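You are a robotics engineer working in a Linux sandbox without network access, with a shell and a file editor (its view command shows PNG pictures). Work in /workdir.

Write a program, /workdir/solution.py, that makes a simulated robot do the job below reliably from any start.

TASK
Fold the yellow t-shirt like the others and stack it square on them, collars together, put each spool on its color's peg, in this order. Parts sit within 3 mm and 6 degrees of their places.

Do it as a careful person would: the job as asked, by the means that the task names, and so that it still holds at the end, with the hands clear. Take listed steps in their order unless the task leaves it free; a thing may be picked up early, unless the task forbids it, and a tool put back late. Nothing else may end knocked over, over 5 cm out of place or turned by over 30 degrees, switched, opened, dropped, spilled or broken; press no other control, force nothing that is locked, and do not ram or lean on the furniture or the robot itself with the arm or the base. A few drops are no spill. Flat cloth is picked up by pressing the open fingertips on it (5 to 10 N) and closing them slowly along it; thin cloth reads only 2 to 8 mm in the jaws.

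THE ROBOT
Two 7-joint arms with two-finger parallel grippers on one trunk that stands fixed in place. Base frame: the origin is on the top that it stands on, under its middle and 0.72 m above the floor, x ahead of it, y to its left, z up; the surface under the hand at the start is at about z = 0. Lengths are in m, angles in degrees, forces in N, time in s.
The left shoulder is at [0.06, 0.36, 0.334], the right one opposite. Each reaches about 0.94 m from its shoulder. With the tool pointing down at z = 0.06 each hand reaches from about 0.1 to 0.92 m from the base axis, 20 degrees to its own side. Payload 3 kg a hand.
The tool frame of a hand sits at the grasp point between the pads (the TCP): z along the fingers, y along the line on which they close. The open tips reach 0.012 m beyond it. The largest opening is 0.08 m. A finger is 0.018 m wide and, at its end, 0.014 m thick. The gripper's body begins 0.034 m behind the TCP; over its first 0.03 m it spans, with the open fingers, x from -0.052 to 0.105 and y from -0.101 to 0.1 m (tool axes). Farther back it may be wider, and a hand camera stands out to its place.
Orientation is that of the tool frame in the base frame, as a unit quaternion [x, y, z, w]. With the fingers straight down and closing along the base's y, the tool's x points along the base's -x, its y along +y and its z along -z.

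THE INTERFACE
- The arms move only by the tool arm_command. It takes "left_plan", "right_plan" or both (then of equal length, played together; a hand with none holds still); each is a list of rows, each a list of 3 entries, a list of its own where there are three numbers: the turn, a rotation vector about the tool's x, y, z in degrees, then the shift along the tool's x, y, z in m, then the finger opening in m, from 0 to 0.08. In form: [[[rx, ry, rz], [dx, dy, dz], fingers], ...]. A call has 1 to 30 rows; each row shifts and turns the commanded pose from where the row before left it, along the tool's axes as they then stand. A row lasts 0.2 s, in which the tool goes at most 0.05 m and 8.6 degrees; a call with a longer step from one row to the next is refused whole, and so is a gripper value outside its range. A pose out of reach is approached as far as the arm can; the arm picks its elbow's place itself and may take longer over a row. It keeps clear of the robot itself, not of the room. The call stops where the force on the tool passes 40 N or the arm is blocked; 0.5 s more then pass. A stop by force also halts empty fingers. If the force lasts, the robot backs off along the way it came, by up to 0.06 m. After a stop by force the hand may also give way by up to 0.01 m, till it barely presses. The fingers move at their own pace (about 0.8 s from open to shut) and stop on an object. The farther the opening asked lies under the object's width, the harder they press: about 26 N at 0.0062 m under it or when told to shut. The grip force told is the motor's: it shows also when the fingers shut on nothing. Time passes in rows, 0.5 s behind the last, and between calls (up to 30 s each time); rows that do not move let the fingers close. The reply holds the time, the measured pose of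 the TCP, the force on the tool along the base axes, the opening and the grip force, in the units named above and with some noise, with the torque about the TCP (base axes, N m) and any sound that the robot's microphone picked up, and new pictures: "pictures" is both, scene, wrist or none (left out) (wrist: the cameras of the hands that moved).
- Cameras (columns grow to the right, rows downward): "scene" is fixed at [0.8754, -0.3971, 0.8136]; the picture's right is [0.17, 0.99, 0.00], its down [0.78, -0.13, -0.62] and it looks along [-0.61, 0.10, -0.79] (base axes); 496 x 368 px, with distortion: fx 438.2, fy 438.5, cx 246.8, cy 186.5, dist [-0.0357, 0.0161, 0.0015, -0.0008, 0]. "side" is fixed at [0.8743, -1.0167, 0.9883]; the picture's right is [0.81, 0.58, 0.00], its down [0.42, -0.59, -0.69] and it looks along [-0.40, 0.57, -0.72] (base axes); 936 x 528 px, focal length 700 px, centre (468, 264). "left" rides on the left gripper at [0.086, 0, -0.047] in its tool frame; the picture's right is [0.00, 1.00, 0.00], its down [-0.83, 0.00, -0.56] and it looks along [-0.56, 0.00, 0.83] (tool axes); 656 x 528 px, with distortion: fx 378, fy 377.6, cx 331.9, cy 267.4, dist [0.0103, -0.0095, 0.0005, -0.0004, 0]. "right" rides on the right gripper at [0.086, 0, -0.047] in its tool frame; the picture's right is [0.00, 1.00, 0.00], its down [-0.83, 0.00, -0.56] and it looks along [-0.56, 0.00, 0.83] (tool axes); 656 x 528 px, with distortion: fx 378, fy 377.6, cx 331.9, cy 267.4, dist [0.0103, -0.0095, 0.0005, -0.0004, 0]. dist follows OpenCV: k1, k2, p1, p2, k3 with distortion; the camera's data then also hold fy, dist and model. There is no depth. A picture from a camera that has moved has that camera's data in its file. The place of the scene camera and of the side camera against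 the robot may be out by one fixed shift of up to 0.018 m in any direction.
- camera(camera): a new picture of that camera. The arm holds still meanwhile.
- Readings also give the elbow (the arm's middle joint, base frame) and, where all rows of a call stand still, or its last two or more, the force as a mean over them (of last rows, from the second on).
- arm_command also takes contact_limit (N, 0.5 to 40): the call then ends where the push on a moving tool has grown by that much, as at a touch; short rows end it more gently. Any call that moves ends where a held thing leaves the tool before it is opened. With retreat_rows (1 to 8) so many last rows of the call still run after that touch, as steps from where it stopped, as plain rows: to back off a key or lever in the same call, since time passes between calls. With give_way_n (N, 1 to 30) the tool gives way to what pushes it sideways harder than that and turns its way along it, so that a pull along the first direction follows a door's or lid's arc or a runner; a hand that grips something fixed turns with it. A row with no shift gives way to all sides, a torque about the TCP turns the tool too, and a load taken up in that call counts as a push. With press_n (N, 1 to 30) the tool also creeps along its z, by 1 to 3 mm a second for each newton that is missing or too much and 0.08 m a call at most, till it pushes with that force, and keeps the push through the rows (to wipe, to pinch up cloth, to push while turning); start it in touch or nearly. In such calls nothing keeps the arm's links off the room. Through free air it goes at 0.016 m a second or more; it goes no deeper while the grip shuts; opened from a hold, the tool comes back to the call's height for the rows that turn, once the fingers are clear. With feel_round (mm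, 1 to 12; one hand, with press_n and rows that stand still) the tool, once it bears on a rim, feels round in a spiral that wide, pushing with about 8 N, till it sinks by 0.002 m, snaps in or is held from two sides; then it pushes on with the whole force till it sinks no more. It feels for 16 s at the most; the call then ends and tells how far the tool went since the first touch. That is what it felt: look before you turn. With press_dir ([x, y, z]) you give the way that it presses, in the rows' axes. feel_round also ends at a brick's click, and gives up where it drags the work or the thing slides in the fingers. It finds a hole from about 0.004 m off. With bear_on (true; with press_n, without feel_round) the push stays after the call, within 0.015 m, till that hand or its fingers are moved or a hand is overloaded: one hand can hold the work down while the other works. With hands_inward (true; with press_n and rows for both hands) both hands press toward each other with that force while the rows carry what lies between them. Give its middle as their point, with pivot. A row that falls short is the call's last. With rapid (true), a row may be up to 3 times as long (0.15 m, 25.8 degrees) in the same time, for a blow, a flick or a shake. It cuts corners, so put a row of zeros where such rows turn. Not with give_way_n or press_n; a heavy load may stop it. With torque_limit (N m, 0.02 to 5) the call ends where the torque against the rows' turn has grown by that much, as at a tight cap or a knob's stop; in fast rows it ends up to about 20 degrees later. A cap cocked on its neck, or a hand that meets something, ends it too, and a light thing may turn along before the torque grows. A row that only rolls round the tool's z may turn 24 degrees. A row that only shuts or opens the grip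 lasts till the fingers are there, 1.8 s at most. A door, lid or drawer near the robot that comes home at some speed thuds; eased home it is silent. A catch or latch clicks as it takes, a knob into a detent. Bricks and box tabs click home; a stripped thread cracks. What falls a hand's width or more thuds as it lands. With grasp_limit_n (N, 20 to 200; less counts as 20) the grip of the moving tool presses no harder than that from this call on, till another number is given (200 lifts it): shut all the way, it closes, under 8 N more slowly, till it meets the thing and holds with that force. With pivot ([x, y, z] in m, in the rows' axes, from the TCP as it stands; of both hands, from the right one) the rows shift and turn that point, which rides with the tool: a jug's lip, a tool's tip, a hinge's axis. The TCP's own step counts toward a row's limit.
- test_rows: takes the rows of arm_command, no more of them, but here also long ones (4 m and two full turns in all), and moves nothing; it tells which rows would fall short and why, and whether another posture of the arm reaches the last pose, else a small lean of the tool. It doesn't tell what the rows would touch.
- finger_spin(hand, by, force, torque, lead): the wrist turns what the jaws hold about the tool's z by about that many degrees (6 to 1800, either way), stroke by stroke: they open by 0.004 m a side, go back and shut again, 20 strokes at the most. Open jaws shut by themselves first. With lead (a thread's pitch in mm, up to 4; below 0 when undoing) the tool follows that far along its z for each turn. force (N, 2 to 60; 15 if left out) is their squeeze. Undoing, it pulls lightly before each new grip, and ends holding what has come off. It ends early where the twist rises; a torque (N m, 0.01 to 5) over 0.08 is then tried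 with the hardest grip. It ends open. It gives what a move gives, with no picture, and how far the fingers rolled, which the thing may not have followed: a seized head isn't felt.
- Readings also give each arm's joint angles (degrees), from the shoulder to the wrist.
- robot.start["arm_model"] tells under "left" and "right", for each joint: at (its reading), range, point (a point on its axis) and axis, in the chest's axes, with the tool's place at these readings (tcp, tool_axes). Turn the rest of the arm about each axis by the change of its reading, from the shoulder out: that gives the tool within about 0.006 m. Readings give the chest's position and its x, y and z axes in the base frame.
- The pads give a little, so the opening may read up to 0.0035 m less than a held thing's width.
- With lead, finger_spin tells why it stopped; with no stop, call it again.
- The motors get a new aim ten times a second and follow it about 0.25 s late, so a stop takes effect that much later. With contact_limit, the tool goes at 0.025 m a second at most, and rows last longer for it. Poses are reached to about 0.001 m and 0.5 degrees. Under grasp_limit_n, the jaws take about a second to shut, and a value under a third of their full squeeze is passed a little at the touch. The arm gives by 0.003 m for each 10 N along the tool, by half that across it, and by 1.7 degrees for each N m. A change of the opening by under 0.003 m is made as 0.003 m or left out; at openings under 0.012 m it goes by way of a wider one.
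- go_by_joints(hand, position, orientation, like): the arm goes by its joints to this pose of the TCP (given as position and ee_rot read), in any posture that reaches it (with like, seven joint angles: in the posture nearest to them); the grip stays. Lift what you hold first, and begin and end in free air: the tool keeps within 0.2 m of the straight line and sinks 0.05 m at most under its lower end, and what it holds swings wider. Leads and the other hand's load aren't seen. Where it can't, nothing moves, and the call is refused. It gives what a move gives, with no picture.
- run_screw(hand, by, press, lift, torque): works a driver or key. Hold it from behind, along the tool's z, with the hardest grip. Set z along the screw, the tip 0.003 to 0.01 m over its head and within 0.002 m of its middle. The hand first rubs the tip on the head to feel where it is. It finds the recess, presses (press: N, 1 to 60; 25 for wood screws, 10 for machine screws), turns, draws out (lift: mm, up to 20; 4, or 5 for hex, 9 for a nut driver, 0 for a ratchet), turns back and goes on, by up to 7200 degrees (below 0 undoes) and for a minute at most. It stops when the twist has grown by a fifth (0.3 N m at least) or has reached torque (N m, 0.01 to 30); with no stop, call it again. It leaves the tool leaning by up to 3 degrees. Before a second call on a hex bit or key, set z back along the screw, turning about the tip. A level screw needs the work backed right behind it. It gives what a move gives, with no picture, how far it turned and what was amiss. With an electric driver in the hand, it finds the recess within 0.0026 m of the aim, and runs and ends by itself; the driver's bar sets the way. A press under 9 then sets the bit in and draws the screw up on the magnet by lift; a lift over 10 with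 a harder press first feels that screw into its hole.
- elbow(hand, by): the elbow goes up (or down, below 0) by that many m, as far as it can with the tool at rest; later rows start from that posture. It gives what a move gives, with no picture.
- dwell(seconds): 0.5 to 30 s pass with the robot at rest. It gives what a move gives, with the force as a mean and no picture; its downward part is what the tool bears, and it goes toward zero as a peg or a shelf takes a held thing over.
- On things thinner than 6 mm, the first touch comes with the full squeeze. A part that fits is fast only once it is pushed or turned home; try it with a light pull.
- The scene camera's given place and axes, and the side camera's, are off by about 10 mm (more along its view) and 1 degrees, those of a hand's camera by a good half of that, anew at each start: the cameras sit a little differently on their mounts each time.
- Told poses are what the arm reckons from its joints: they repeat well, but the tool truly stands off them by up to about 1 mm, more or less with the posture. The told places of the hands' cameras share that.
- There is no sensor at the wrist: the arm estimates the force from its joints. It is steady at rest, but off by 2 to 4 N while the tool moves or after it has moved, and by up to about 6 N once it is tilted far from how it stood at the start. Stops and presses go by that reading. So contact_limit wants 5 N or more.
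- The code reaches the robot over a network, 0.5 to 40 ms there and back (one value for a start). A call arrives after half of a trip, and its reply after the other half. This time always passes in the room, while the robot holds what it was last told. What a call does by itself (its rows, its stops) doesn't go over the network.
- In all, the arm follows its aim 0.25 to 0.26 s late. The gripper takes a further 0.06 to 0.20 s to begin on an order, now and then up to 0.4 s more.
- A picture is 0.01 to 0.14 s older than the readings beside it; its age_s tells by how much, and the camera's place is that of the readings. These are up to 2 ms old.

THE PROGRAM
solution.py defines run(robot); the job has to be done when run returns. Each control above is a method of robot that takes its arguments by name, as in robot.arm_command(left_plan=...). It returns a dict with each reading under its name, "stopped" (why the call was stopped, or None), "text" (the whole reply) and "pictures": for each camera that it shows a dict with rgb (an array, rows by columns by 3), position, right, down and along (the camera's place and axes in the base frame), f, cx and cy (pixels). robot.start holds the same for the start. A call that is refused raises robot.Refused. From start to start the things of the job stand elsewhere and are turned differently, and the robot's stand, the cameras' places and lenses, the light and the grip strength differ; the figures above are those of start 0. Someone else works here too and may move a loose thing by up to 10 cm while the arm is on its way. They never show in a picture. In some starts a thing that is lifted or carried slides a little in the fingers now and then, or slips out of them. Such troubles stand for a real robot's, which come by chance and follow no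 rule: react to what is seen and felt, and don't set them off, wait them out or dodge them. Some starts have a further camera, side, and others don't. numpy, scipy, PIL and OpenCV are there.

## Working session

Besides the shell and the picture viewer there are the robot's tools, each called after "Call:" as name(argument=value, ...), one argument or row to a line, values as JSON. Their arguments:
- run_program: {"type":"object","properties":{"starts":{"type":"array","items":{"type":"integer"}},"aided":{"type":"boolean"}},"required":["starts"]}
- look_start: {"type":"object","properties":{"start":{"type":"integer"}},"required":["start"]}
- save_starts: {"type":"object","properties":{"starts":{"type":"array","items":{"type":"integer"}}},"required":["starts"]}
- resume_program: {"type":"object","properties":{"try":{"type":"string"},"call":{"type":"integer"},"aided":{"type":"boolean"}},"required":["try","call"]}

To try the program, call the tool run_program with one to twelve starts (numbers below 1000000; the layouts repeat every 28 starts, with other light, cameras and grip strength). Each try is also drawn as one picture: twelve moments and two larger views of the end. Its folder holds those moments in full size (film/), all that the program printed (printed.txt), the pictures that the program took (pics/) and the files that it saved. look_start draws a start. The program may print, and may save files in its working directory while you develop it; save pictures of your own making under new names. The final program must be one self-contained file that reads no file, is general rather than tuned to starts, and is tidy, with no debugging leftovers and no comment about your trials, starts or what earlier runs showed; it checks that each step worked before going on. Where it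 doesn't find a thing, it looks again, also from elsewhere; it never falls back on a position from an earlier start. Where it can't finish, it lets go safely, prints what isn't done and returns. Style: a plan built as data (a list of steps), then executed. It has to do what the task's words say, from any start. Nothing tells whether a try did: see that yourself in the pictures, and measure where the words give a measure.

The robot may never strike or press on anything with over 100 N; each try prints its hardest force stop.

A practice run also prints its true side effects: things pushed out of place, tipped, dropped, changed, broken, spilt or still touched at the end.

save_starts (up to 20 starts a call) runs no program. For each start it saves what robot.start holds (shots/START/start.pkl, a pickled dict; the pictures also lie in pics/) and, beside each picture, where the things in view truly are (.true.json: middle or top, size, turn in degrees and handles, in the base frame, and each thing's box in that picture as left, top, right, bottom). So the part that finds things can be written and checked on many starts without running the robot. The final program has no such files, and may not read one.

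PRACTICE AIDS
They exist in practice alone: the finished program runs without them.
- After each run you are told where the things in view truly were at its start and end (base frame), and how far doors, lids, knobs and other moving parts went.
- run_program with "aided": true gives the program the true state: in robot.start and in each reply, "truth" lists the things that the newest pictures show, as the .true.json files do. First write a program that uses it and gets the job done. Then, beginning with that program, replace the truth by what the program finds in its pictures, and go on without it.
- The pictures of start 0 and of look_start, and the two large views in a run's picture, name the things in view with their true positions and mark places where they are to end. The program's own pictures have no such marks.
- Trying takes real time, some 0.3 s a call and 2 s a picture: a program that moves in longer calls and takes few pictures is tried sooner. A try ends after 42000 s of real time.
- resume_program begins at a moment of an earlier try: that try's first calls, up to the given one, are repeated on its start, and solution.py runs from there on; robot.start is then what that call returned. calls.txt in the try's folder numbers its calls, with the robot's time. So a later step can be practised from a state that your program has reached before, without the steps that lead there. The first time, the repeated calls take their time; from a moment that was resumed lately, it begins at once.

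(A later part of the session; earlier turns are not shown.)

```bash
cd /workdir; cat dev/p1_base.py dev/p2_camera.py dev/p3_rig.py
```

```text
"""Fold the yellow t-shirt onto the pile, then put each spool on the peg of its colour.

Lengths are in metres and angles in degrees, in the robot's base frame.
"""
import contextlib
import itertools
import math
from dataclasses import dataclass, field, replace
from typing import Callable

import cv2
import numpy as np
from scipy.ndimage import gaussian_filter1d
from scipy.optimize import least_squares, linear_sum_assignment
from scipy.spatial import KDTree
from scipy.spatial.transform import Rotation

HANDS = ("left", "right")
UP = np.array([0.0, 0.0, 1.0])
FULL_OPENING = 0.08
TIP = 0.012                                     # the fingertips' reach beyond the TCP
LENS_PLACE = np.array([0.086, 0.0, -0.047])     # the hand camera, in the tool frame
LENS_AXIS = np.array([-0.56, 0.0, 0.83])
CLOTH_HEIGHT = 0.004                            # the upper face of cloth that lies on the table


class StepFailed(Exception):
    """A step could not be completed."""


class NotSeen(StepFailed):
    """A picture does not show what was looked for."""


class Blocked(StepFailed):
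    """Another attempt would be of no use while things stand as they do."""


def down(yaw=0.0, pitch=0.0, roll=0.0):
    """Fingers down, leaning by pitch toward -x and by roll toward +y, then turned by yaw."""
    lean = Rotation.from_euler("yxz", [pitch, roll, yaw], degrees=True)
    return lean * Rotation.from_quat([0, 1, 0, 0])


def heading(angle):
    """The level unit vector at this angle from the x axis."""
    return np.array([math.cos(math.radians(angle)), math.sin(math.radians(angle)), 0.0])


def at_height(point, z):
    return np.array([point[0], point[1], z])


def distance(a, b):
    """The level distance between two points."""
    return math.hypot(a[0] - b[0], a[1] - b[1])


@dataclass
class Frame:
    """A level frame: s runs along its heading and t to the left of that."""
    origin: np.ndarray
    angle: float

    def point(self, s, t, z=0.0):
        return at_height(self.origin, z) + s * heading(self.angle) + t * heading(self.angle + 90)

    def local(self, points):
        axes = np.array([heading(self.angle)[:2], heading(self.angle + 90)[:2]])
        return (np.asarray(points)[..., :2] - self.origin[:2]) @ axes.T


@dataclass
class Pose:
    """A hand's TCP, orientation and opening; None stands for 'as it is'."""
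    position: np.ndarray = None
    rotation: Rotation = None
    opening: float = None

    def completed(self, other):
        return replace(other, **{name: value for name, value in vars(self).items() if value is not None})


# ---------------------------------------------------------------- pictures

class View:
    """One picture of a hand camera, with its geometry corrected for the camera's true mount."""

    def __init__(self, picture, hand, mount):
        self.picture, self.hand, self.rgb = picture, hand, picture["rgb"]
        told = Rotation.from_matrix(np.column_stack([picture[k] for k in ("right", "down", "along")]))
        self.position = np.asarray(picture["position"]) + told.apply(mount[:3])
        self.axes = (told * Rotation.from_rotvec(mount[3:])).as_matrix()
        self.matrix = np.array([[picture["f"], 0, picture["cx"]],
                                [0, picture.get("fy", picture["f"]), picture["cy"]], [0, 0, 1.0]])
        self.dist = np.asarray(picture.get("dist", np.zeros(5)), float)

    def remounted(self, mount):
        return View(self.picture, self.hand, mount)

    def project(self, points):
        """The pixels of points; those behind the camera or far out of its view land outside the picture."""
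        local = (np.asarray(points, float) - self.position) @ self.axes
        depth = np.maximum(local[..., 2], 1e-4)
        x, y = np.clip(local[..., 0] / depth, -1.3, 1.3), np.clip(local[..., 1] / depth, -1.3, 1.3)
        k1, k2, p1, p2, k3 = self.dist
        r2 = x * x + y * y
        radial = 1 + r2 * (k1 + r2 * (k2 + r2 * k3))
        u = x * radial + 2 * p1 * x * y + p2 * (r2 + 2 * x * x)
        v = y * radial + p1 * (r2 + 2 * y * y) + 2 * p2 * x * y
        return np.stack([u, v], -1) * np.diag(self.matrix)[:2] + self.matrix[:2, 2]

    def rays(self, pixels):
        flat = cv2.undistortPoints(np.asarray(pixels, float).reshape(-1, 1, 2), self.matrix, self.dist)[:, 0]
        return np.column_stack([flat, np.ones(len(flat))]) @ self.axes.T

    def ground(self, pixels, z):
        """Where the pixels' rays meet the level plane at height z."""
        rays = self.rays(pixels)
        return self.position + rays * ((z - self.position[2]) / rays[:, 2:])

    def clear(self):
        """The pixels that the fingers do not hide."""
        mask = np.full(self.rgb.shape[:2], 255, np.uint8)
        for side in (-1, 1):
            inner = self.hand.opening / 2 - 0.002
            corners = [(x, side * (inner + y), z) for x in (-0.011, 0.011)
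                       for y, z in ((0, 0.013), (0.018, 0.013), (0, -0.012), (0.008, -0.035), (0.04, -0.035))]
            pixels = self.project(self.hand.position + self.hand.rotation.apply(corners))
            cv2.fillConvexPoly(mask, cv2.convexHull(pixels.astype(np.int32)), 0)
        return cv2.erode(mask, np.ones((13, 13), np.uint8))

    def sample(self, points):
        """The colours at a grid of points, and which of the points are in sight."""
        pixels = self.project(points).astype(np.float32)
        return (cv2.remap(self.rgb, pixels, None, cv2.INTER_LINEAR),
                cv2.remap(self.clear(), pixels, None, cv2.INTER_LINEAR) == 255)


class Plan:
    """A view redrawn from above on the level plane at height z: rows run along x and columns along y."""

    def __init__(self, view, centre, size, z, cell=0.001):
        self.cell, self.z = cell, z
        self.corner = np.asarray(centre[:2], float) - np.asarray(size) / 2
        rows, columns = np.mgrid[:round(size[0] / cell), :round(size[1] / cell)]
        self.rgb, self.seen = view.sample(self.points(np.stack([columns, rows], -1)))
        self.hsv = cv2.cvtColor(cv2.GaussianBlur(self.rgb, (0, 0), 0.8), cv2.COLOR_RGB2HSV)

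    def points(self, cells):
        """The places of cells, each given as column and row."""
        xy = self.corner + np.asarray(cells, float)[..., ::-1] * self.cell
        return np.concatenate([xy, np.full(xy.shape[:-1] + (1,), self.z)], -1)

    def cells(self, points):
        return ((np.asarray(points)[..., :2] - self.corner) / self.cell)[..., ::-1]

    def index(self, point):
        """The row and column of a point."""
        return tuple(self.cells(point).round().astype(int)[::-1])


def disc(radius):
    return cv2.getStructuringElement(cv2.MORPH_ELLIPSE, (2 * radius + 1, 2 * radius + 1))


def contours_of(mask):
    found = cv2.findContours(mask.astype(np.uint8), cv2.RETR_EXTERNAL, cv2.CHAIN_APPROX_NONE)[0]
    return sorted(found, key=cv2.contourArea, reverse=True)


def filled(contour, shape):
    return cv2.drawContours(np.zeros(shape[:2], np.uint8), [contour], -1, 1, -1) > 0


def is_yellow(hsv):
    return (hsv[..., 0] >= 14) & (hsv[..., 0] <= 33) & (hsv[..., 1] > 125) & (hsv[..., 2] > 55)


def weave(plan):
    """The fine texture of a plan, free of shading."""
    grey = cv2.cvtColor(plan.rgb, cv2.COLOR_RGB2GRAY).astype(np.float32)
    return cv2.GaussianBlur(grey, (0, 0), 1.0) / (cv2.GaussianBlur(grey, (0, 0), 6) + 1) - 1


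def match_weave(first, second, centre, z, search):
    """Pairs of pixels, one in each view, that show the same spot of the yellow cloth."""
    plans = [Plan(view, centre, (0.5, 0.5), z) for view in (first, second)]
    half = 16
    usable = cv2.erode((plans[0].seen & plans[1].seen & is_yellow(plans[0].hsv)).astype(np.uint8),
                       np.ones((2 * half + 1,) * 2, np.uint8))
    a, b = map(weave, plans)
    margin, pairs = half + search, []
    for row, column in itertools.product(range(margin, 500 - margin, 20), repeat=2):
        if not usable[row, column]:
            continue
        score = cv2.matchTemplate(b[row - margin:row + margin + 1, column - margin:column + margin + 1],
                                  a[row - half:row + half + 1, column - half:column + half + 1],
                                  cv2.TM_CCOEFF_NORMED)
        _, best, _, (j, i) = cv2.minMaxLoc(score)
        if best > 0.5 and 0 < i < 2 * search and 0 < j < 2 * search:
            peak = [(p - n) / (2 * (p + n - 2 * best) - 1e-9)
                    for p, n in ((score[i, j - 1], score[i, j + 1]), (score[i - 1, j], score[i + 1, j]))]
            pairs.append([(column, row), (column + j - search + peak[0], row + i - search + peak[1])])
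    spots = plans[0].points(np.reshape(pairs, (-1, 2, 2)))
    return first.project(spots[:, 0]), second.project(spots[:, 1])


def fit_mount(views, centre, z):
    """The camera's shift and turn on its mount that make its views of flat cloth agree, and their misfit."""
    mount, misfit = np.zeros(6), math.inf
    for search in (32, 5):
        now = [view.remounted(mount) for view in views]
        matches = [(i, j, *match_weave(now[i], now[j], centre, z, search))
                   for i, j in itertools.combinations(range(len(views)), 2)]
        matches = [match for match in matches if len(match[2]) >= 8]
        if len(matches) < len(views):
            return mount, math.inf

        def gaps(guess):
            trial = [view.remounted(guess) for view in views]
            apart = [(trial[i].ground(p, z) - trial[j].ground(q, z))[:, :2].ravel() for i, j, p, q in matches]
            return np.concatenate(apart + [guess * 0.02])

        fit = least_squares(gaps, mount, loss="soft_l1", f_scale=0.0005, x_scale=0.01)
        mount, misfit = fit.x, np.median(np.abs(fit.fun))
    return mount, misfit


# ---------------------------------------------------------------- motion

def tip_at(point, rotation, opening=None):
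    """The pose that puts the fingertips on a point."""
    return Pose(point - rotation.apply([0, 0, TIP]), rotation, opening)


def fingertips(pose):
    return pose.position + pose.rotation.apply([0, 0, TIP])


def raised(pose, height):
    return replace(pose, position=pose.position + height * UP)


def lifted(pose, z):
    """The pose raised to that height, and by 0.04 at least."""
    return raised(pose, max(z - pose.position[2], 0.04))


def aimed_at(point, away, rotation):
    """The pose from which the hand camera looks straight at a point from that far away."""
    return Pose(point - rotation.apply(LENS_PLACE + away * LENS_AXIS), rotation, FULL_OPENING)


def overlooking(point, height, yaw=0.0):
    """The pose that holds the hand camera that high over a point, with the fingers out of the way."""
    rotation = down(yaw, 25)
    return Pose(at_height(point, height) - rotation.apply(LENS_PLACE), rotation, FULL_OPENING)


class Rig:
    """The two arms with their cameras. A path is a list of poses; the hands' paths are played in step."""

    ROWS_PER_CALL = 30

    def __init__(self, robot):
        self.robot, self.reply = robot, robot.start
        self.asked = dict.fromkeys(HANDS, FULL_OPENING)
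        self.mounts = {hand: np.zeros(6) for hand in HANDS}

    def pose(self, hand):
        return Pose(np.array(self.reply[hand + "_position"]), Rotation.from_quat(self.reply[hand + "_ee_rot"]),
                    self.reply[hand + "_finger_gap"])

    def shifted(self, hand, shift, opening=None):
        return Pose(self.pose(hand).position + shift, opening=opening)

    def rows(self, paths, step, turn):
        """The rows of each hand, with at most that step and turn in a row."""
        now = {hand: replace(self.pose(hand), opening=self.asked[hand]) for hand in paths}
        plans = {hand: [] for hand in paths}
        for poses in itertools.zip_longest(*paths.values(), fillvalue=Pose()):
            goals = {hand: pose.completed(now[hand]) for hand, pose in zip(paths, poses)}
            shifts = {hand: goals[hand].position - now[hand].position for hand in paths}
            turns = {hand: (now[hand].rotation.inv() * goals[hand].rotation).as_rotvec(degrees=True) for hand in paths}
            count = max(1, *(math.ceil(max(np.linalg.norm(shifts[hand]) / step, np.linalg.norm(turns[hand]) / turn))
                             for hand in paths))
            for hand, index in itertools.product(paths, range(count)):
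                facing = now[hand].rotation * Rotation.from_rotvec(turns[hand] * index / count, degrees=True)
                opening = np.interp(index + 1, [0, count], [now[hand].opening, goals[hand].opening])
                plans[hand].append([(turns[hand] / count).tolist(), facing.inv().apply(shifts[hand] / count).tolist(),
                                    float(np.clip(opening, 0, FULL_OPENING))])
            now = goals
        return plans

    def attempt(self, paths, step=0.045, **options):
        """Follow the paths; returns why the arms ended early, or None."""
        plans = self.rows(paths, step, turn=8.0)
        for first in range(0, max(map(len, plans.values())), self.ROWS_PER_CALL):
            part = {hand: rows[first:first + self.ROWS_PER_CALL] for hand, rows in plans.items()}
            self.reply = self.robot.arm_command(**{hand + "_plan": rows for hand, rows in part.items()}, **options)
            self.asked.update({hand: rows[-1][2] for hand, rows in part.items()})
            if self.reply["stopped"]:
                return self.reply["stopped"]
            if "out of reach" in self.reply["text"]:
                return "a pose is out of reach"
        return None

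    def move(self, paths, step=0.045, **options):
        trouble = self.attempt(paths, step, **options)
        if trouble:
            raise StepFailed(trouble)

    def unwind(self, hand, pose):
        """Go to a pose by the joints if the arm can, in the posture nearest to the one that it began in."""
        with contextlib.suppress(self.robot.Refused):
            self.reply = self.robot.go_by_joints(hand=hand, position=pose.position.tolist(),
                                                 orientation=pose.rotation.as_quat().tolist(),
                                                 like=list(self.robot.start[hand + "_joint angles"]))

    def can_follow(self, paths):
        plans = self.rows(paths, step=0.3, turn=45.0)
        reply = self.robot.test_rows(**{hand + "_plan": rows for hand, rows in plans.items()})
        return "fall short" not in reply["text"]

    def look(self, hand):
        self.reply = self.robot.dwell(seconds=0.5)
        return View(self.robot.camera(camera=hand)["pictures"][hand], self.pose(hand), self.mounts[hand])

    def search(self, hand, poses, find):
        """Look from one pose after another till find makes something of the view."""
        for pose in poses:
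            self.attempt({hand: [pose]})
            try:
                return find(self.look(hand))
            except NotSeen as error:
                missing = error
        raise missing


def lookouts(point, height):
    """Poses to look at a point from: straight over it first, then from higher up and from round about."""
    shifts = [(0, 0, 0), (0.03, 0, 0.08), (0.04, 0.1, 0.08), (0.04, -0.1, 0.08), (0.12, 0, 0.05)]
    return [overlooking(point + shift, height + shift[2]) for shift in np.array(shifts)]
```

```bash
cd /workdir; cat dev/p4_cloth.py dev/p5_fold.py
```

```text
# ---------------------------------------------------------------- finding the shirts

class Outline:
    """The outline of the largest patch of a mask on a plan."""

    def __init__(self, plan, mask):
        patches = contours_of(cv2.morphologyEx((mask & plan.seen).astype(np.uint8), cv2.MORPH_OPEN, disc(2)))
        if not patches or cv2.contourArea(patches[0]) * plan.cell ** 2 < 0.004:
            raise NotSeen("no garment is in view")
        self.plan, self.mask = plan, filled(patches[0], mask.shape)
        self.area = self.mask.sum() * plan.cell ** 2
        self.edge = plan.points(patches[0][:, 0])
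        self.centre = plan.points(np.argwhere(self.mask).mean(axis=0)[::-1])
        in_sight = cv2.erode(plan.seen.astype(np.uint8), disc(3), borderValue=0)
        self.cut = (in_sight[patches[0][:, 0, 1], patches[0][:, 0, 0]] == 0).sum() > 25

    def whole(self):
        if self.cut:
            raise NotSeen("a garment is partly out of view")
        return self

    def mirror_frame(self, angles):
        """The frame on the outline's centre whose heading is its best axis of symmetry."""
        tree = KDTree(self.edge[:, :2])

        def lopsidedness(angle):
            frame = Frame(self.centre, angle)
            s, t = frame.local(self.edge[::3]).T
            return np.minimum(tree.query(frame.point(s[:, None], -t[:, None])[:, :2])[0], 0.01).mean()

        return Frame(self.centre, min(angles, key=lopsidedness))

    def bounds(self, frame):
        """The least and the greatest s and t."""
        local = frame.local(self.edge)
        return local.min(axis=0), local.max(axis=0)

    def across(self, frame, s):
        """The t of the right and of the left edge at s."""
        local = frame.local(self.edge)
        t = local[np.abs(local[:, 0] - s) < 0.002, 1]
        if len(t) < 2:
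            raise NotSeen("a garment is shorter than expected")
        return t.min(), t.max()


def yellow_outline(view, centre, z=CLOTH_HEIGHT, size=(0.7, 0.8)):
    plan = Plan(view, centre, size, z)
    return Outline(plan, is_yellow(plan.hsv))


@dataclass
class Shirt:
    """The shirt as it lay spread out; s runs from the collar to the hem."""
    frame: Frame
    length: float
    half_width: float
    sleeve_s: float
    sleeve_reach: float


def find_shirt(view, centre):
    outline = yellow_outline(view, centre).whole()
    frame = outline.mirror_frame(np.arange(-45, 45, 0.25))
    (collar, right), (hem, left) = outline.bounds(frame)
    frame = Frame(frame.point(collar, (left + right) / 2), frame.angle)
    local = frame.local(outline.edge)
    shirt = Shirt(frame, hem - collar, np.ptp(outline.across(frame, 0.85 * (hem - collar))) / 2,
                  local[local[:, 1].argmax(), 0], (left - right) / 2)
    if shirt.sleeve_s > shirt.length / 2 or shirt.sleeve_reach < 1.2 * shirt.half_width:
        raise NotSeen("no shirt lies spread out with its collar toward the robot")
    return shirt


@dataclass
class Pile:
    """The top shirt of the pile; s runs from its middle away from the collar."""
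    frame: Frame
    length: float
    width: float
    height: float


def pile_outline(view, centre, z):
    """The outline of the patch of one colour, other than yellow, that is shaped like a folded shirt."""
    plan = Plan(view, centre, (0.6, 0.6), z)
    coloured = plan.seen & (plan.hsv[..., 1] > 75) & (plan.hsv[..., 2] > 20) & ~is_yellow(plan.hsv)
    hue = plan.hsv[..., 0].astype(int)
    for band in np.argsort(-np.bincount(hue[coloured] // 10, minlength=18))[:4]:
        mask = coloured & (np.abs((hue - 10 * band + 85) % 180 - 90) < 16)
        patches = contours_of(cv2.morphologyEx(mask.astype(np.uint8), cv2.MORPH_OPEN, disc(2)))
        if patches:
            hull = cv2.convexHull(patches[0])
            narrow, long = sorted(np.array(cv2.minAreaRect(hull)[1]) * plan.cell)
            if 0.12 < narrow and long < 0.34 and cv2.contourArea(hull) * plan.cell ** 2 > 0.85 * narrow * long:
                outline = Outline(plan, filled(hull, mask.shape))
                if not outline.cut:
                    return outline
    raise NotSeen("no pile is in view")


def level_of(first, second, centre):
    """The height at which two views of the cloth round a point agree best."""
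    def agreement(z):
        a, b = (weave(Plan(view, centre, (0.14, 0.14), z)) for view in (first, second))
        return np.corrcoef(a.ravel(), b.ravel())[0, 1]

    return max(np.arange(0.01, 0.12, 0.002), key=agreement)


def find_pile(view, centre, height):
    outline = pile_outline(view, centre, height)
    frame = outline.mirror_frame(np.arange(-90, 90, 0.5))
    low, high = outline.bounds(frame)
    frame = Frame(frame.point(*(low + high) / 2), frame.angle)
    s, t = frame.local(outline.plan.points(np.argwhere(outline.mask)[:, ::-1])).T
    brightness = outline.plan.hsv[..., 2][outline.mask]
    if brightness[s < -0.05].mean() > brightness[s > 0.05].mean():     # the collar makes its end the darker one
        frame.angle += 180
    return Pile(frame, *(high - low), height)


# ---------------------------------------------------------------- folding

REST = {"left": Pose(np.array([0.45, 0.38, 0.32]), down(0, 20), FULL_OPENING),
        "right": Pose(np.array([0.47, -0.50, 0.30]), down(0, 20), FULL_OPENING)}
SIDES = {"left": 1, "right": -1}
PRESS = 7.0                 # N on the cloth while it is pinched up
LAYER = 0.0007              # the least that a layer of cloth adds to the opening
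BITE = 0.028                # how much of an edge goes into the jaws
UNROLL = 0.017              # the first flap is made this much wider, as it unrolls when the shirt is turned over
LANDING_HEIGHT = 0.04       # a fold is let go this high, so that the hand's body stays over the spools
STRIP_SHIFT = 0.045         # the strip is made this far left of the shirt's middle, away from the spools
STRIP_HOLD = 0.04           # the hands take the strip this far to either side of its middle
STRIP_LEAN = 30.0           # side by side on the strip, the hands lean apart by this much
CREEP = 0.011               # the folded shirt comes to lie this far beyond where its ends are set down
NEAR_PITCH = {"left": 12.0, "right": 0.0}       # the left hand works at the collar, close to its own shoulder


@dataclass
class Job:
    """What is known of the scene."""
    rig: Rig
    middle: np.ndarray = None
    shirt: Shirt = None
    pile: Pile = None
    outline: Outline = None
    pegs: list = ()
    spools: dict = field(default_factory=dict)
    missed_grips: list = field(default_factory=list)

    def cloth(self):
        """The yellow shirt's outline on the table; it is looked at anew after each touch."""
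        if self.outline is None:
            self.rig.move({"right": [REST["right"]]})
            self.outline = self.rig.search("left", lookouts(self.middle, 0.53),
                                           lambda view: yellow_outline(view, self.middle).whole())
        return self.outline

    def half_strip(self, hand):
        """Half the folded strip's width at a hand's end; it is less at the shoulders, which spread again later."""
        return self.pile.width / 2 - (0.004 if hand == "left" else 0.0)


def rest_hands(job):
    """Take both hands up and aside, into easy postures."""
    rig = job.rig
    rig.attempt({hand: [Pose(at_height(rig.pose(hand).position, max(rig.pose(hand).position[2], 0.2)))] for hand in HANDS})
    for hand in reversed(HANDS):
        rig.unwind(hand, REST[hand])
        rig.move({hand: [REST[hand]]})


def lay_cloth_down(job):
    """After a failure: lower what the hands still hold, let it go and take them up."""
    rig, job.outline = job.rig, None
    holding = [hand for hand in HANDS if rig.asked[hand] < 0.012]
    if any(rig.pose(hand).opening > 0.001 for hand in holding):
        rig.attempt({hand: [Pose(at_height(rig.pose(hand).position, min(rig.pose(hand).position[2], 0.08)))] for hand in holding},
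                    contact_limit=10)
    rig.attempt({hand: [Pose(opening=max(rig.asked[hand], 0.04)), Pose(), Pose()] for hand in HANDS})
    rest_hands(job)


def locate_shirt(job):
    ahead = np.array([0.365, -0.08, 0.0])
    job.rig.move({"right": [REST["right"]]})
    job.middle = job.rig.search("left", lookouts(ahead, 0.53), lambda view: yellow_outline(view, ahead).centre)


def learn_mount(job, hand):
    """Work out how the hand's camera sits on its mount, from views of the spread shirt."""
    rig, spot = job.rig, job.middle + [0.035, 0, 0]
    rig.move({other: [REST[other]] for other in HANDS if other != hand})
    views = []
    for yaw, pitch, away in ((0, 25, 0.45), (35, 20, 0.27), (0, 0, 0.24), (-80, 15, 0.25)):
        rig.attempt({hand: [aimed_at(spot, away, down(yaw * SIDES[hand], pitch))]})
        views.append(rig.look(hand))
    mount, misfit = fit_mount(views, spot, CLOTH_HEIGHT)
    rig.move({hand: [REST[hand]]})
    if misfit > 0.0006:
        raise StepFailed("the views of the shirt do not agree")
    rig.mounts[hand] = mount


def measure_pile(job):
    rig, beside, job.outline = job.rig, job.middle + [0.03, 0.38, 0], None
    centre = rig.search("left", lookouts(beside, 0.45), lambda view: pile_outline(view, beside, 0.04).centre)
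    rig.attempt({"left": [overlooking(centre - [0, 0.15, 0], 0.38)]})
    aslant = rig.look("left")
    job.pile = rig.search("left", lookouts(centre, 0.38),
                          lambda view: find_pile(view, centre, level_of(aslant, view, centre)))


def measure_shirt(job):
    job.shirt = job.rig.search("left", lookouts(job.middle, 0.53), lambda view: find_shirt(view, job.middle))
    job.middle = job.shirt.frame.point(job.shirt.length / 2, 0)


def check_hold(rig, hands):
    empty = [hand for hand in hands if rig.pose(hand).opening < 0.001]
    if empty:
        raise StepFailed(f"the {empty[0]} hand has no cloth")


def gather(rig, holds, slide):
    """Press the open fingertips on the cloth at the holds and shut them, sliding by that much meanwhile."""
    rig.move({hand: [hold] for hand, hold in holds.items()})
    for _ in range(4):
        rig.move({hand: [Pose()] * 5 for hand in holds}, press_n=PRESS)
        if all(rig.reply[hand + "_ft_force"][2] > 0.7 * PRESS for hand in holds):
            break
    shares = np.linspace(0, 1, 6)[1:]
    rig.attempt({hand: [rig.shifted(hand, share * slide + 1e-5 * UP, hold.opening + share * (0.012 - hold.opening))
                        for share in shares] for hand, hold in holds.items()}, press_n=PRESS)
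    rig.move({hand: [rig.shifted(hand, 0.003 * UP), Pose(opening=0.0), Pose(), Pose()] for hand in holds})


def pinch(job, holds, layers, slide, aside):
    """Pinch the cloth up at the holds. A hand that gets too few layers tries again, moved aside by its shift."""
    rig, job.outline = job.rig, None
    rig.move({hand: [raised(hold, 0.07)] for hand, hold in holds.items()})
    gather(rig, holds, slide)
    for attempt in (1, 2):
        thin = {hand: replace(hold, position=hold.position + attempt * aside[hand])
                for hand, hold in holds.items() if rig.pose(hand).opening < layers * LAYER}
        if thin:
            rig.move({hand: [Pose(opening=hold.opening)] for hand, hold in thin.items()})
            rig.move({hand: [raised(hold, 0.01)] for hand, hold in thin.items()})
            gather(rig, thin, slide)
    check_hold(rig, holds)


def pinch_left_edge(job, edges, layers, roll=0):
    """Pinch the shirt's left edge at each hand's (s, t); returns the t at which each hand then holds it."""
    frame, opening, holds = job.shirt.frame, 0.042, {}
    for hand, (s, t) in edges.items():
        off_pile = np.abs(job.pile.frame.local(frame.point(s, t))) - [job.pile.length / 2, job.pile.width / 2]
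        outer_finger = t + min(opening - BITE, np.linalg.norm(np.maximum(off_pile, 0)) - 0.032)
        holds[hand] = tip_at(frame.point(s, outer_finger - opening / 2, 0.007),
                             down(frame.angle, NEAR_PITCH[hand], roll), opening)
    inward = -heading(frame.angle + 90)
    pinch(job, holds, layers, (opening - 0.012) / 2 * inward, dict.fromkeys(holds, 0.003 * inward))
    return {hand: frame.local(job.rig.pose(hand).position)[1] for hand in holds}


@dataclass
class Swing:
    """One hand's part in a fold: it holds the cloth at s, that far from the fold's line at t."""
    s: float
    line: float
    radius: float


def swing_paths(frame, swings, stages):
    return {hand: [tip_at(frame.point(swing.s, swing.line + out * swing.radius, max(up * swing.radius, LANDING_HEIGHT)),
                          down(frame.angle, pitch[hand == "right"], roll)) for out, up, pitch, roll in stages]
            for hand, swing in swings.items()}


# The stages of a swing: way left of the line and height (both in radii), the left and right hand's pitch, and roll.
RISE = [(0.55, 0.6, (10, 6), 0), (0, 0.95, (5, 12), 0)]
DRAG = [(0.52, 0.85, (26, 0), 0), (0, 0.95, (18, 0), -12)]
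FALL = [(-0.6, 0.6, (5, 12), 10), (-0.9, 0, (5, 12), 20)]


def land(job, swings):
    """Bring the held edge down to the right of the fold's line, let it go and draw the fingers on and up."""
    rig, frame = job.rig, job.shirt.frame
    rig.move(swing_paths(frame, swings, FALL), step=0.025)
    check_hold(rig, swings)
    onward = -0.035 * heading(frame.angle + 90)
    rig.move({hand: [Pose(opening=0.03), rig.shifted(hand, onward + 0.01 * UP),
                     replace(rig.shifted(hand, onward + 0.08 * UP), rotation=down(0, 8))] for hand in swings}, step=0.025)


def loose_edges(job):
    """Where the left edge still lies beyond the first fold's line: (s, t) by the hand that takes it."""
    shirt, outline = job.shirt, job.cloth()
    stations = {"left": shirt.sleeve_s + 0.022, "right": shirt.length - 0.023}
    edges = {hand: (s, outline.across(shirt.frame, s)[1]) for hand, s in stations.items()}
    return {hand: (s, t) for hand, (s, t) in edges.items() if t > job.half_strip(hand) + 0.03}


def fold_side_in(job):
    edges = loose_edges(job)
    if edges:
        held, lines = pinch_left_edge(job, edges, layers=2), {hand: job.half_strip(hand) - UNROLL for hand in HANDS}
        swings = {hand: Swing(s, lines[hand], max(held[hand] - lines[hand], 0.02)) for hand, (s, _) in edges.items()}
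        job.rig.move(swing_paths(job.shirt.frame, swings, RISE), step=0.025)
        check_hold(job.rig, swings)
        land(job, swings)
    if loose_edges(job):
        raise StepFailed("the left side is not folded in")


def right_edges(job, outlines):
    """The t of the right sleeve's tip (by the left hand's outline) and of the right side near the hem."""
    shirt = job.shirt
    sleeve = shirt.frame.local(outlines["left"].edge)
    return {"left": sleeve[sleeve[:, 0] < shirt.length / 2, 1].min(),
            "right": outlines["right"].across(shirt.frame, shirt.length - 0.04)[0]}


def turn_over(job):
    """Lift the folded left edge, draw the shirt to the left and lay it face up on its right side."""
    rig, shirt, frame, outline = job.rig, job.shirt, job.shirt.frame, job.cloth()
    stations = {"left": 0.07, "right": shirt.length - 0.033}
    reaches = {"left": shirt.sleeve_reach, "right": shirt.half_width}
    flaps = {hand: reach - job.half_strip(hand) - UNROLL for hand, reach in reaches.items()}
    before = right_edges(job, dict.fromkeys(HANDS, outline))
    edges = {hand: (s, outline.across(frame, s)[1]) for hand, s in stations.items()}
    held = pinch_left_edge(job, edges, layers=4, roll=-3)
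    swings = {hand: Swing(s, STRIP_SHIFT + job.pile.width / 2, held[hand] - before[hand] - flaps[hand])
              for hand, s in stations.items()}
    rig.move({hand: [rig.shifted(hand, 0.04 * UP)] + path for hand, path in swing_paths(frame, swings, DRAG).items()},
             step=0.03)
    check_hold(rig, HANDS)
    after = right_edges(job, {hand: yellow_outline(rig.look(hand), job.middle) for hand in HANDS})
    for hand, swing in swings.items():
        swing.line = after[hand] + flaps[hand]
    land(job, swings)


def is_strip(job):
    stations = np.linspace(0.12, 0.88, 12) * job.shirt.length
    return all(np.ptp(job.cloth().across(job.shirt.frame, s)) < job.pile.width + 0.05 for s in stations)


def fold_other_side_in(job):
    if not is_strip(job):
        turn_over(job)
    if not is_strip(job):
        raise StepFailed("the right side is not folded in")


def strip_frame(job):
    """The frame along the middle of the folded strip, from its collar end, and the strip's length."""
    outline, frame = job.cloth(), job.shirt.frame
    (collar, _), (hem, _) = outline.bounds(frame)
    near, far = (frame.point(s, np.mean(outline.across(frame, s))) for s in (collar + 0.05, hem - 0.04))
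    frame = Frame(near, math.degrees(math.atan2(far[1] - near[1], far[0] - near[0])))
    (collar, _), (hem, _) = outline.bounds(frame)
    return Frame(frame.point(collar, 0), frame.angle), hem - collar


def crosswise(angle, hand, out=STRIP_LEAN, back=0.0):
    """The jaws close along that heading; the wrist leans outward, and the fingers back toward the collar."""
    return down(angle - 90 * SIDES[hand], -out, -back * SIDES[hand])


def lift_strip(job):
    """Pinch the strip's middle and peel it off the table; returns how far out each hand holds it, and its hang.

    The jaws begin wide open, so that they gather the sleeves' lower edges too and these cannot swing out."""
    def over(hand, s, t, z, back=0.0, opening=None):
        return tip_at(frame.point(s, SIDES[hand] * t, z), crosswise(frame.angle, hand, back=back), opening)

    rig, (frame, length) = job.rig, strip_frame(job)
    middle, hang, leftward = length / 2, (length - FULL_OPENING) / 2, heading(frame.angle + 90)
    rig.move({hand: [over(hand, middle, 0.2, 0.17)] for hand in HANDS})
    holds = {hand: over(hand, middle, STRIP_HOLD, 0.014, opening=FULL_OPENING) for hand in HANDS}
    pinch(job, holds, 8, np.zeros(3), {hand: 0.008 * side * leftward for hand, side in SIDES.items()})
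    rig.move({hand: [rig.shifted(hand, 0.03 * UP)] for hand in HANDS}, step=0.02)
    check_hold(rig, HANDS)
    spread = {hand: abs(frame.local(fingertips(rig.pose(hand)))[1]) + 0.002 for hand in HANDS}
    rise = [(0.3, 0.5 * hang), (0.9, 0.9 * hang), (1.0, job.pile.height + hang + 0.035)]
    rig.move({hand: [over(hand, middle - 0.1 * share, spread[hand], z, 20 * share) for share, z in rise]
              for hand in HANDS}, step=0.03)
    return spread, hang


def laying_paths(job, spread, hang):
    """Paths within reach that touch the hanging ends down at the pile's collar end and lay the fold at its other end.

    Their last two poses are for the opened fingers: they stroke the pinched fold flat, and rise. The hands lean and
    twist only as much as they must: at first to keep off the left shoulder, at last for the right arm's reach."""
    def path(hand, out, last_back):
        return [tip_at(pile.frame.point(first + s, SIDES[hand] * spread[hand], pile.height + z),
                       crosswise(pile.frame.angle + (1 - share) * twist, hand, out, back + share * (last_back - back)))
                for s, z, share in stages]

    pile, first = job.pile, -job.pile.length / 2 - CREEP
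    stages = [(-0.003, hang + 0.035, 0), (0.002, hang, 0), (0.5 * hang, 0.62 * hang, 0.5), (hang - 0.008, 0.036, 1),
              (hang - 0.006, 0.03, 1), (hang + 0.05, 0.027, 1), (hang + 0.06, 0.11, 1)]
    beginnings = [(20, 0), (35, 0), (35, -24), (50, -24), (65, -24), (0, 0)]
    right_leans = [(STRIP_LEAN, 0), (STRIP_LEAN, -20), (40, -15), (45, -30)]
    for (back, twist), right_lean in itertools.product(beginnings, right_leans):
        paths = {"left": path("left", STRIP_LEAN, 0), "right": path("right", *right_lean)}
        if job.rig.can_follow(paths):
            return paths
    raise StepFailed("the pile is out of reach")


def stack(job):
    """Lift the strip by its middle and lay it, folded in half, on the pile."""
    rig = job.rig
    if not is_strip(job):
        raise Blocked("the shirt no longer lies folded into a strip")
    paths = laying_paths(job, *lift_strip(job))
    rig.move({hand: path[:1] + [Pose()] * 3 for hand, path in paths.items()}, step=0.03)
    check_hold(rig, HANDS)
    if rig.attempt({hand: path[1:-2] for hand, path in paths.items()}, step=0.025):
        rig.attempt({hand: path[-4:-2] for hand, path in paths.items()}, step=0.025)
    rig.attempt({hand: [Pose(opening=0.03)] + path[-2:] for hand, path in paths.items()}, step=0.015)
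    rig.attempt({hand: [tip_at(job.pile.frame.point(0.06, side * 0.16, 0.22), down(-45 * side, 0), 0.03)]
                 for hand, side in SIDES.items()})


def check_stack(job):
    pile = job.pile
    rest_hands(job)
    outline = job.rig.search("left", lookouts(pile.frame.origin, 0.45),
                             lambda view: yellow_outline(view, pile.frame.origin, pile.height + 0.02, (0.5, 0.5)).whole())
    low, high = outline.bounds(pile.frame)
    half = np.array([pile.length, pile.width]) / 2
    if max(np.abs(low + half).max(), np.abs(high - half).max()) > 0.025:
        raise StepFailed("the folded shirt is not square on the pile")
```

```bash
cd /workdir; cat dev/p6_parts.py; cat dev/p8_run.py; cat dev/dbg2.py
```

```text
# ---------------------------------------------------------------- finding spools and pegs

SPOOL_RADIUS, SPOOL_HEIGHT = 0.0155, 0.044
DISC_RADIUS, BOARD_HEIGHT, PEG_HEIGHT = 0.021, 0.021, 0.057     # each peg stands on a disc of its colour
BOARD_MARGIN = 0.028                                            # from the outer pegs to the board's edge
WOOD_TINT = np.array([0.25, -0.45])                             # of a spool's flanges, against white
SPOKES = np.array([heading(angle) for angle in range(0, 360, 4)])


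def ring(centre, radii):
    return centre + SPOKES[:, None] * np.reshape(radii, (-1, 1))


def fit_circle(view, centre, radius):
    """The centre of the level circle of about that radius near a point, and the share of its rim that shows."""
    for slack in (0.004, 0.0015):
        radii = np.arange(radius - slack, radius + slack, 0.0001)
        rgb, seen = view.sample(ring(centre, radii))
        contrast = np.linalg.norm(gaussian_filter1d(rgb.astype(float), 3, axis=1, order=1), axis=2)
        usable = seen.all(axis=1) & (contrast.max(axis=1) > 0.8)
        if usable.sum() < 20:
            return centre, 0.0
        rim = SPOKES[usable, :2] * radii[contrast.argmax(axis=1)][usable, None]
        limits = np.array([0.01, 0.01, 0.0008])         # of the shift, and of the growth that blur gives a bright disc
        fit = least_squares(lambda change: np.linalg.norm(rim - change[:2], axis=1) - radius - change[2], np.zeros(3),
                            bounds=(-limits, limits), loss="cauchy", f_scale=slack / 6, x_scale=0.001)
        centre = centre + at_height(fit.x, 0)
    return centre, (np.abs(fit.fun) < 0.0006).sum() / len(SPOKES)


def peaks(plan, score, least, apart):
    """The places where the score is over least and the best within apart."""
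    best = cv2.dilate(score, disc(round(apart / plan.cell)))
    found = []
    for point in plan.points(np.argwhere((score == best) & (score > least))[:, ::-1]):
        if all(distance(point, other) > apart for other in found):
            found.append(point)
    return found


def local_mean(values, region):
    return cv2.filter2D(values.astype(np.float32), -1, (region / region.sum()).astype(np.float32))


def ring_mean(plan, values, inner, outer):
    reach = math.ceil(outer / plan.cell)
    radii = np.hypot(*np.mgrid[-reach:reach + 1, -reach:reach + 1]) * plan.cell
    return local_mean(values, (radii >= inner) & (radii <= outer))


def is_wood(hsv):
    return (hsv[..., 0] >= 7) & (hsv[..., 0] <= 27) & (hsv[..., 1] > 55) & (hsv[..., 2] > 70)


def spool_tops(view, centre, floor, size=(0.6, 1.0)):
    """The tops of the spools that stand at that height: light wooden discs with a dark hole."""
    plan = Plan(view, centre, size, floor + SPOOL_HEIGHT)
    bright = plan.hsv[..., 2]
    hole = 1 - ring_mean(plan, bright, 0, 0.002) / (ring_mean(plan, bright, 0.007, 0.012) + 1)
    wooden = ring_mean(plan, is_wood(plan.hsv) & plan.seen, 0.007, 0.012)
    tops = []
    for point in peaks(plan, hole * (wooden > 0.8) * plan.seen, 0.3, 0.015):
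        top, share = fit_circle(view, point, SPOOL_RADIUS)
        sharp = hole[plan.index(point)] > 0.9 - np.linalg.norm(point - view.position)     # distance blurs the hole
        if sharp and share > 0.45 and distance(top, point) < 0.0025:
            tops.append(top)
    return tops


def seen_at(view, points, z):
    """Where the lines of sight to points cross the level plane at height z."""
    return points + (view.position - points) * ((z - points[..., 2:]) / (view.position[2] - points[..., 2:]))


def tint(colour):
    """A colour's leaning to red and to blue, whatever its brightness."""
    levels = np.log(np.asarray(colour, np.float32) + 4)
    return levels[..., [0, 2]] - levels[..., [1]]


@dataclass(eq=False)
class Spool:
    """A loose spool; if it lies on its side, angle is the heading of its axis."""
    middle: np.ndarray
    angle: float = None

    @property
    def top(self):
        return self.middle + (SPOOL_HEIGHT / 2 if self.angle is None else SPOOL_RADIUS) * UP

    def thread(self, view, spools):
        """The colours of its thread, where no spool's top hides it."""
        if self.angle is None:
            toward = at_height(view.position - self.middle, 0)
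            facing = SPOKES[SPOKES @ toward > 0.75 * np.linalg.norm(toward)]
            points = self.middle + 0.9 * SPOOL_RADIUS * facing[:, None] + np.linspace(-0.013, 0.011, 25)[:, None] * UP
        else:
            s, t = np.mgrid[-10:11, -5:6][..., None] * 0.001
            points = Frame(self.middle, self.angle).point(s, t, self.top[2] - 0.003)
        rgb, seen = view.sample(points)
        for top, depth in itertools.product([spool.top for spool in spools if spool.angle is None], (0, 0.006)):
            seen &= np.linalg.norm((seen_at(view, points, top[2] - depth) - top)[..., :2], axis=-1) > SPOOL_RADIUS + 0.0005
        return rgb[seen]


def lying_spools(view, centre, floor, size, white, standing):
    """The spools that lie on their side at that height: two wooden flanges with no wood between or beside them."""
    plan = Plan(view, centre, size, floor + 1.4 * SPOOL_RADIUS, cell=0.0015)
    wood = np.clip((0.36 - np.linalg.norm(tint(plan.rgb) - tint(white) - WOOD_TINT, axis=2)) / 0.15, 0, 1)
    wood = (wood * np.clip(plan.hsv[..., 2] / white.max() * 7 - 2.2, 0, 1) * plan.seen).astype(np.float32)
    for top in standing:
        ends = plan.cells(seen_at(view, np.array([top, top - SPOOL_HEIGHT * UP]), plan.z))
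        cv2.line(wood, *ends.round().astype(int).tolist(), 0, round(2.4 * SPOOL_RADIUS / plan.cell))
    grid, angles, scores = np.moveaxis(np.mgrid[-20:21, -20:21], 0, -1) * plan.cell, range(-90, 90, 6), []
    for angle in angles:
        s, t = np.moveaxis(Frame(np.zeros(2), angle).local(grid), -1, 0)
        flanges = [(np.abs(s - end) < 0.0018) & (np.abs(t) < 0.0145) for end in (-0.02, 0.02)]
        bare = (np.abs(s) < 0.014) & (np.abs(t) < 0.02) | (np.abs(s) < 0.022) & (np.abs(np.abs(t) - 0.02) < 0.002)
        scores.append(np.minimum(*(local_mean(wood, flange) for flange in flanges)) - 1.5 * local_mean(wood, bare))
    best = np.argmax(scores, axis=0)
    return [Spool(at_height(point, floor + SPOOL_RADIUS), angles[best[plan.index(point)]])
            for point in peaks(plan, np.max(scores, axis=0), 0.35, 0.028)]


@dataclass(eq=False)
class Peg:
    foot: np.ndarray
    colour: np.ndarray
    filled: bool = False

    def name(self, white):
        hue, saturation, _ = cv2.cvtColor(np.float32([[self.colour / white]]), cv2.COLOR_RGB2HSV)[0, 0]
        hues = {"red": 0, "orange": 30, "yellow": 56, "green": 130, "blue": 216, "purple": 280}
        return "white" if saturation < 0.2 else min(hues, key=lambda name: abs((hue - hues[name] + 180) % 360 - 180))


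def find_pegs(view, centre):
    """The pegs' feet and colours: bright discs on a dark board."""
    plan = Plan(view, centre, (0.6, 0.6), BOARD_HEIGHT)
    bright = plan.hsv[..., 2]
    step = 1 - ring_mean(plan, bright, DISC_RADIUS + 0.001, DISC_RADIUS + 0.004) / (
        ring_mean(plan, bright, DISC_RADIUS - 0.004, DISC_RADIUS - 0.001) + 1)
    fits = [fit_circle(view, point, DISC_RADIUS) for point in peaks(plan, step * plan.seen, 0.2, DISC_RADIUS)]
    return [Peg(foot, np.median(view.sample(ring(foot, [0.012, 0.015, 0.018]))[0], axis=(0, 1)))
            for foot, share in fits if share > 0.6]


def palest(pegs):
    return min((peg.colour for peg in pegs), key=lambda colour: np.linalg.norm(tint(colour)))


def match_colours(threads, pegs):
    """The index of the thread that belongs to each empty peg; thread is paler than paint, the more so seen aslant."""
    white, empty = tint(palest(pegs)), [peg for peg in pegs if not peg.filled]
    strengths = np.linspace(0.3, 1.0, 15)[:, None]
    unlike = np.array([[np.linalg.norm(tint(thread) - white - strengths * (tint(peg.colour) - white), axis=1).min()
                        for thread in threads] for peg in empty]).reshape(len(empty), len(threads))
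    return {empty[row]: column for row, column in zip(*linear_sum_assignment(unlike ** 2)) if unlike[row, column] < 0.45}


# ---------------------------------------------------------------- the plan

@dataclass
class Step:
    """One step of the plan. Its action checks its own result; after a failure, recover makes ready for another attempt."""
    name: str
    action: Callable
    recover: Callable
    attempts: int = 2
    arguments: tuple = ()


LOOKING = [
    Step("find the yellow shirt", locate_shirt, rest_hands),
    Step("calibrate the right camera", learn_mount, rest_hands, arguments=("right",)),
    Step("find the pegs", measure_pegs, rest_hands),
    Step("calibrate the left camera", learn_mount, rest_hands, arguments=("left",)),
    Step("measure the pile", measure_pile, rest_hands),
    Step("measure the shirt", measure_shirt, rest_hands),
]
FOLDING = [
    Step("fold the shirt's left side in", fold_side_in, lay_cloth_down, attempts=3),
    Step("fold the shirt's right side in", fold_other_side_in, lay_cloth_down),
    Step("measure the pile again", measure_pile, rest_hands),
    Step("lay the shirt folded on the pile", stack, lay_cloth_down),
    Step("have the shirt square on the pile", check_stack, rest_hands, attempts=1),
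]
LEAVING = [Step("take the hands away", rest_hands, rest_hands)]


def spool_steps(job):
    return [Step(f"put the {peg.name(palest(job.pegs))} spool on its peg", put_on_peg, put_spool_away,
                 attempts=6, arguments=(peg,)) for peg in job.pegs]


def perform(job, step):
    """Try a step till it works; returns whether it did."""
    troubles = (StepFailed, job.rig.robot.Refused)
    for attempt in range(1, step.attempts + 1):
        try:
            step.action(job, *step.arguments)
            return True
        except troubles as trouble:
            blocked = isinstance(trouble, Blocked)
            print(f"{step.name}, attempt {attempt}: {trouble}")
        try:
            step.recover(job)
        except troubles as trouble:
            print(f"{step.name}, recovery: {trouble}")
        if blocked:
            break
    return False


def execute(job, steps):
    """Perform steps that build on each other; returns those that are left undone."""
    return list(itertools.dropwhile(lambda step: perform(job, step), steps))


def run(robot):
    job = Job(Rig(robot))
    undone = execute(job, LOOKING + FOLDING)
    postponed = [step for step in spool_steps(job) if not perform(job, step)]
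    undone += [step for step in postponed + LEAVING if not perform(job, step)]
    for step in undone:
        print("Not done:", step.name)
    if not job.pegs:
        print("Not done: put the spools on their pegs")

import pickle
_look, _attempt, _n, _perform, _survey = Rig.look, Rig.attempt, [0], perform, survey
def _log(*a):
    with open("log.txt", "a") as f: print(*a, file=f)
def look(self, hand):
    v = _look(self, hand)
    pickle.dump(dict(pic=v.picture, hand=(v.hand.position, v.hand.rotation.as_quat(), v.hand.opening), mount=self.mounts[hand], clock=self.reply["clock"], truth=self.reply.get("truth")), open("v%03d%s.pkl" % (_n[0], hand[0]), "wb"))
    _n[0] += 1
    return v
def attempt(self, paths, step=0.045, **options):
    why = _attempt(self, paths, step, **options)
    _log("t=%.1f v%d %s %s | " % (self.reply["clock"], _n[0], options, why and why[:90]) + " ".join("%s %s F=%s gap=%.4f g=%.0f q=%s" % (h[0], self.pose(h).position.round(4), np.round(self.reply[h + "_ft_force"], 1), self.pose(h).opening, self.reply[h + "_grip_force"], ",".join("%.0f" % q for q in self.reply[h + "_joint angles"])) for h in paths))
    if why and "changed by as much" not in why: _log(self.reply["text"])
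    return why
def perform(job, step):
    _log("#STEP", step.name); ok = _perform(job, step)
    if "pile" in step.name: _log("#PILE", job.pile)
    return ok
def survey(job):
    _survey(job); _log("#SURVEY", [(p.name(palest(job.pegs)), s.middle.round(3).tolist(), s.angle) for p, s in job.spools.items()], sum(not p.filled for p in job.pegs))
Rig.look, Rig.attempt = look, attempt
_can = Rig.can_follow
def can_follow(self, paths):
    ok = _can(self, paths)
    if len(paths) == 2: _log("#CAN", ok)
    return ok
Rig.can_follow = can_follow
```

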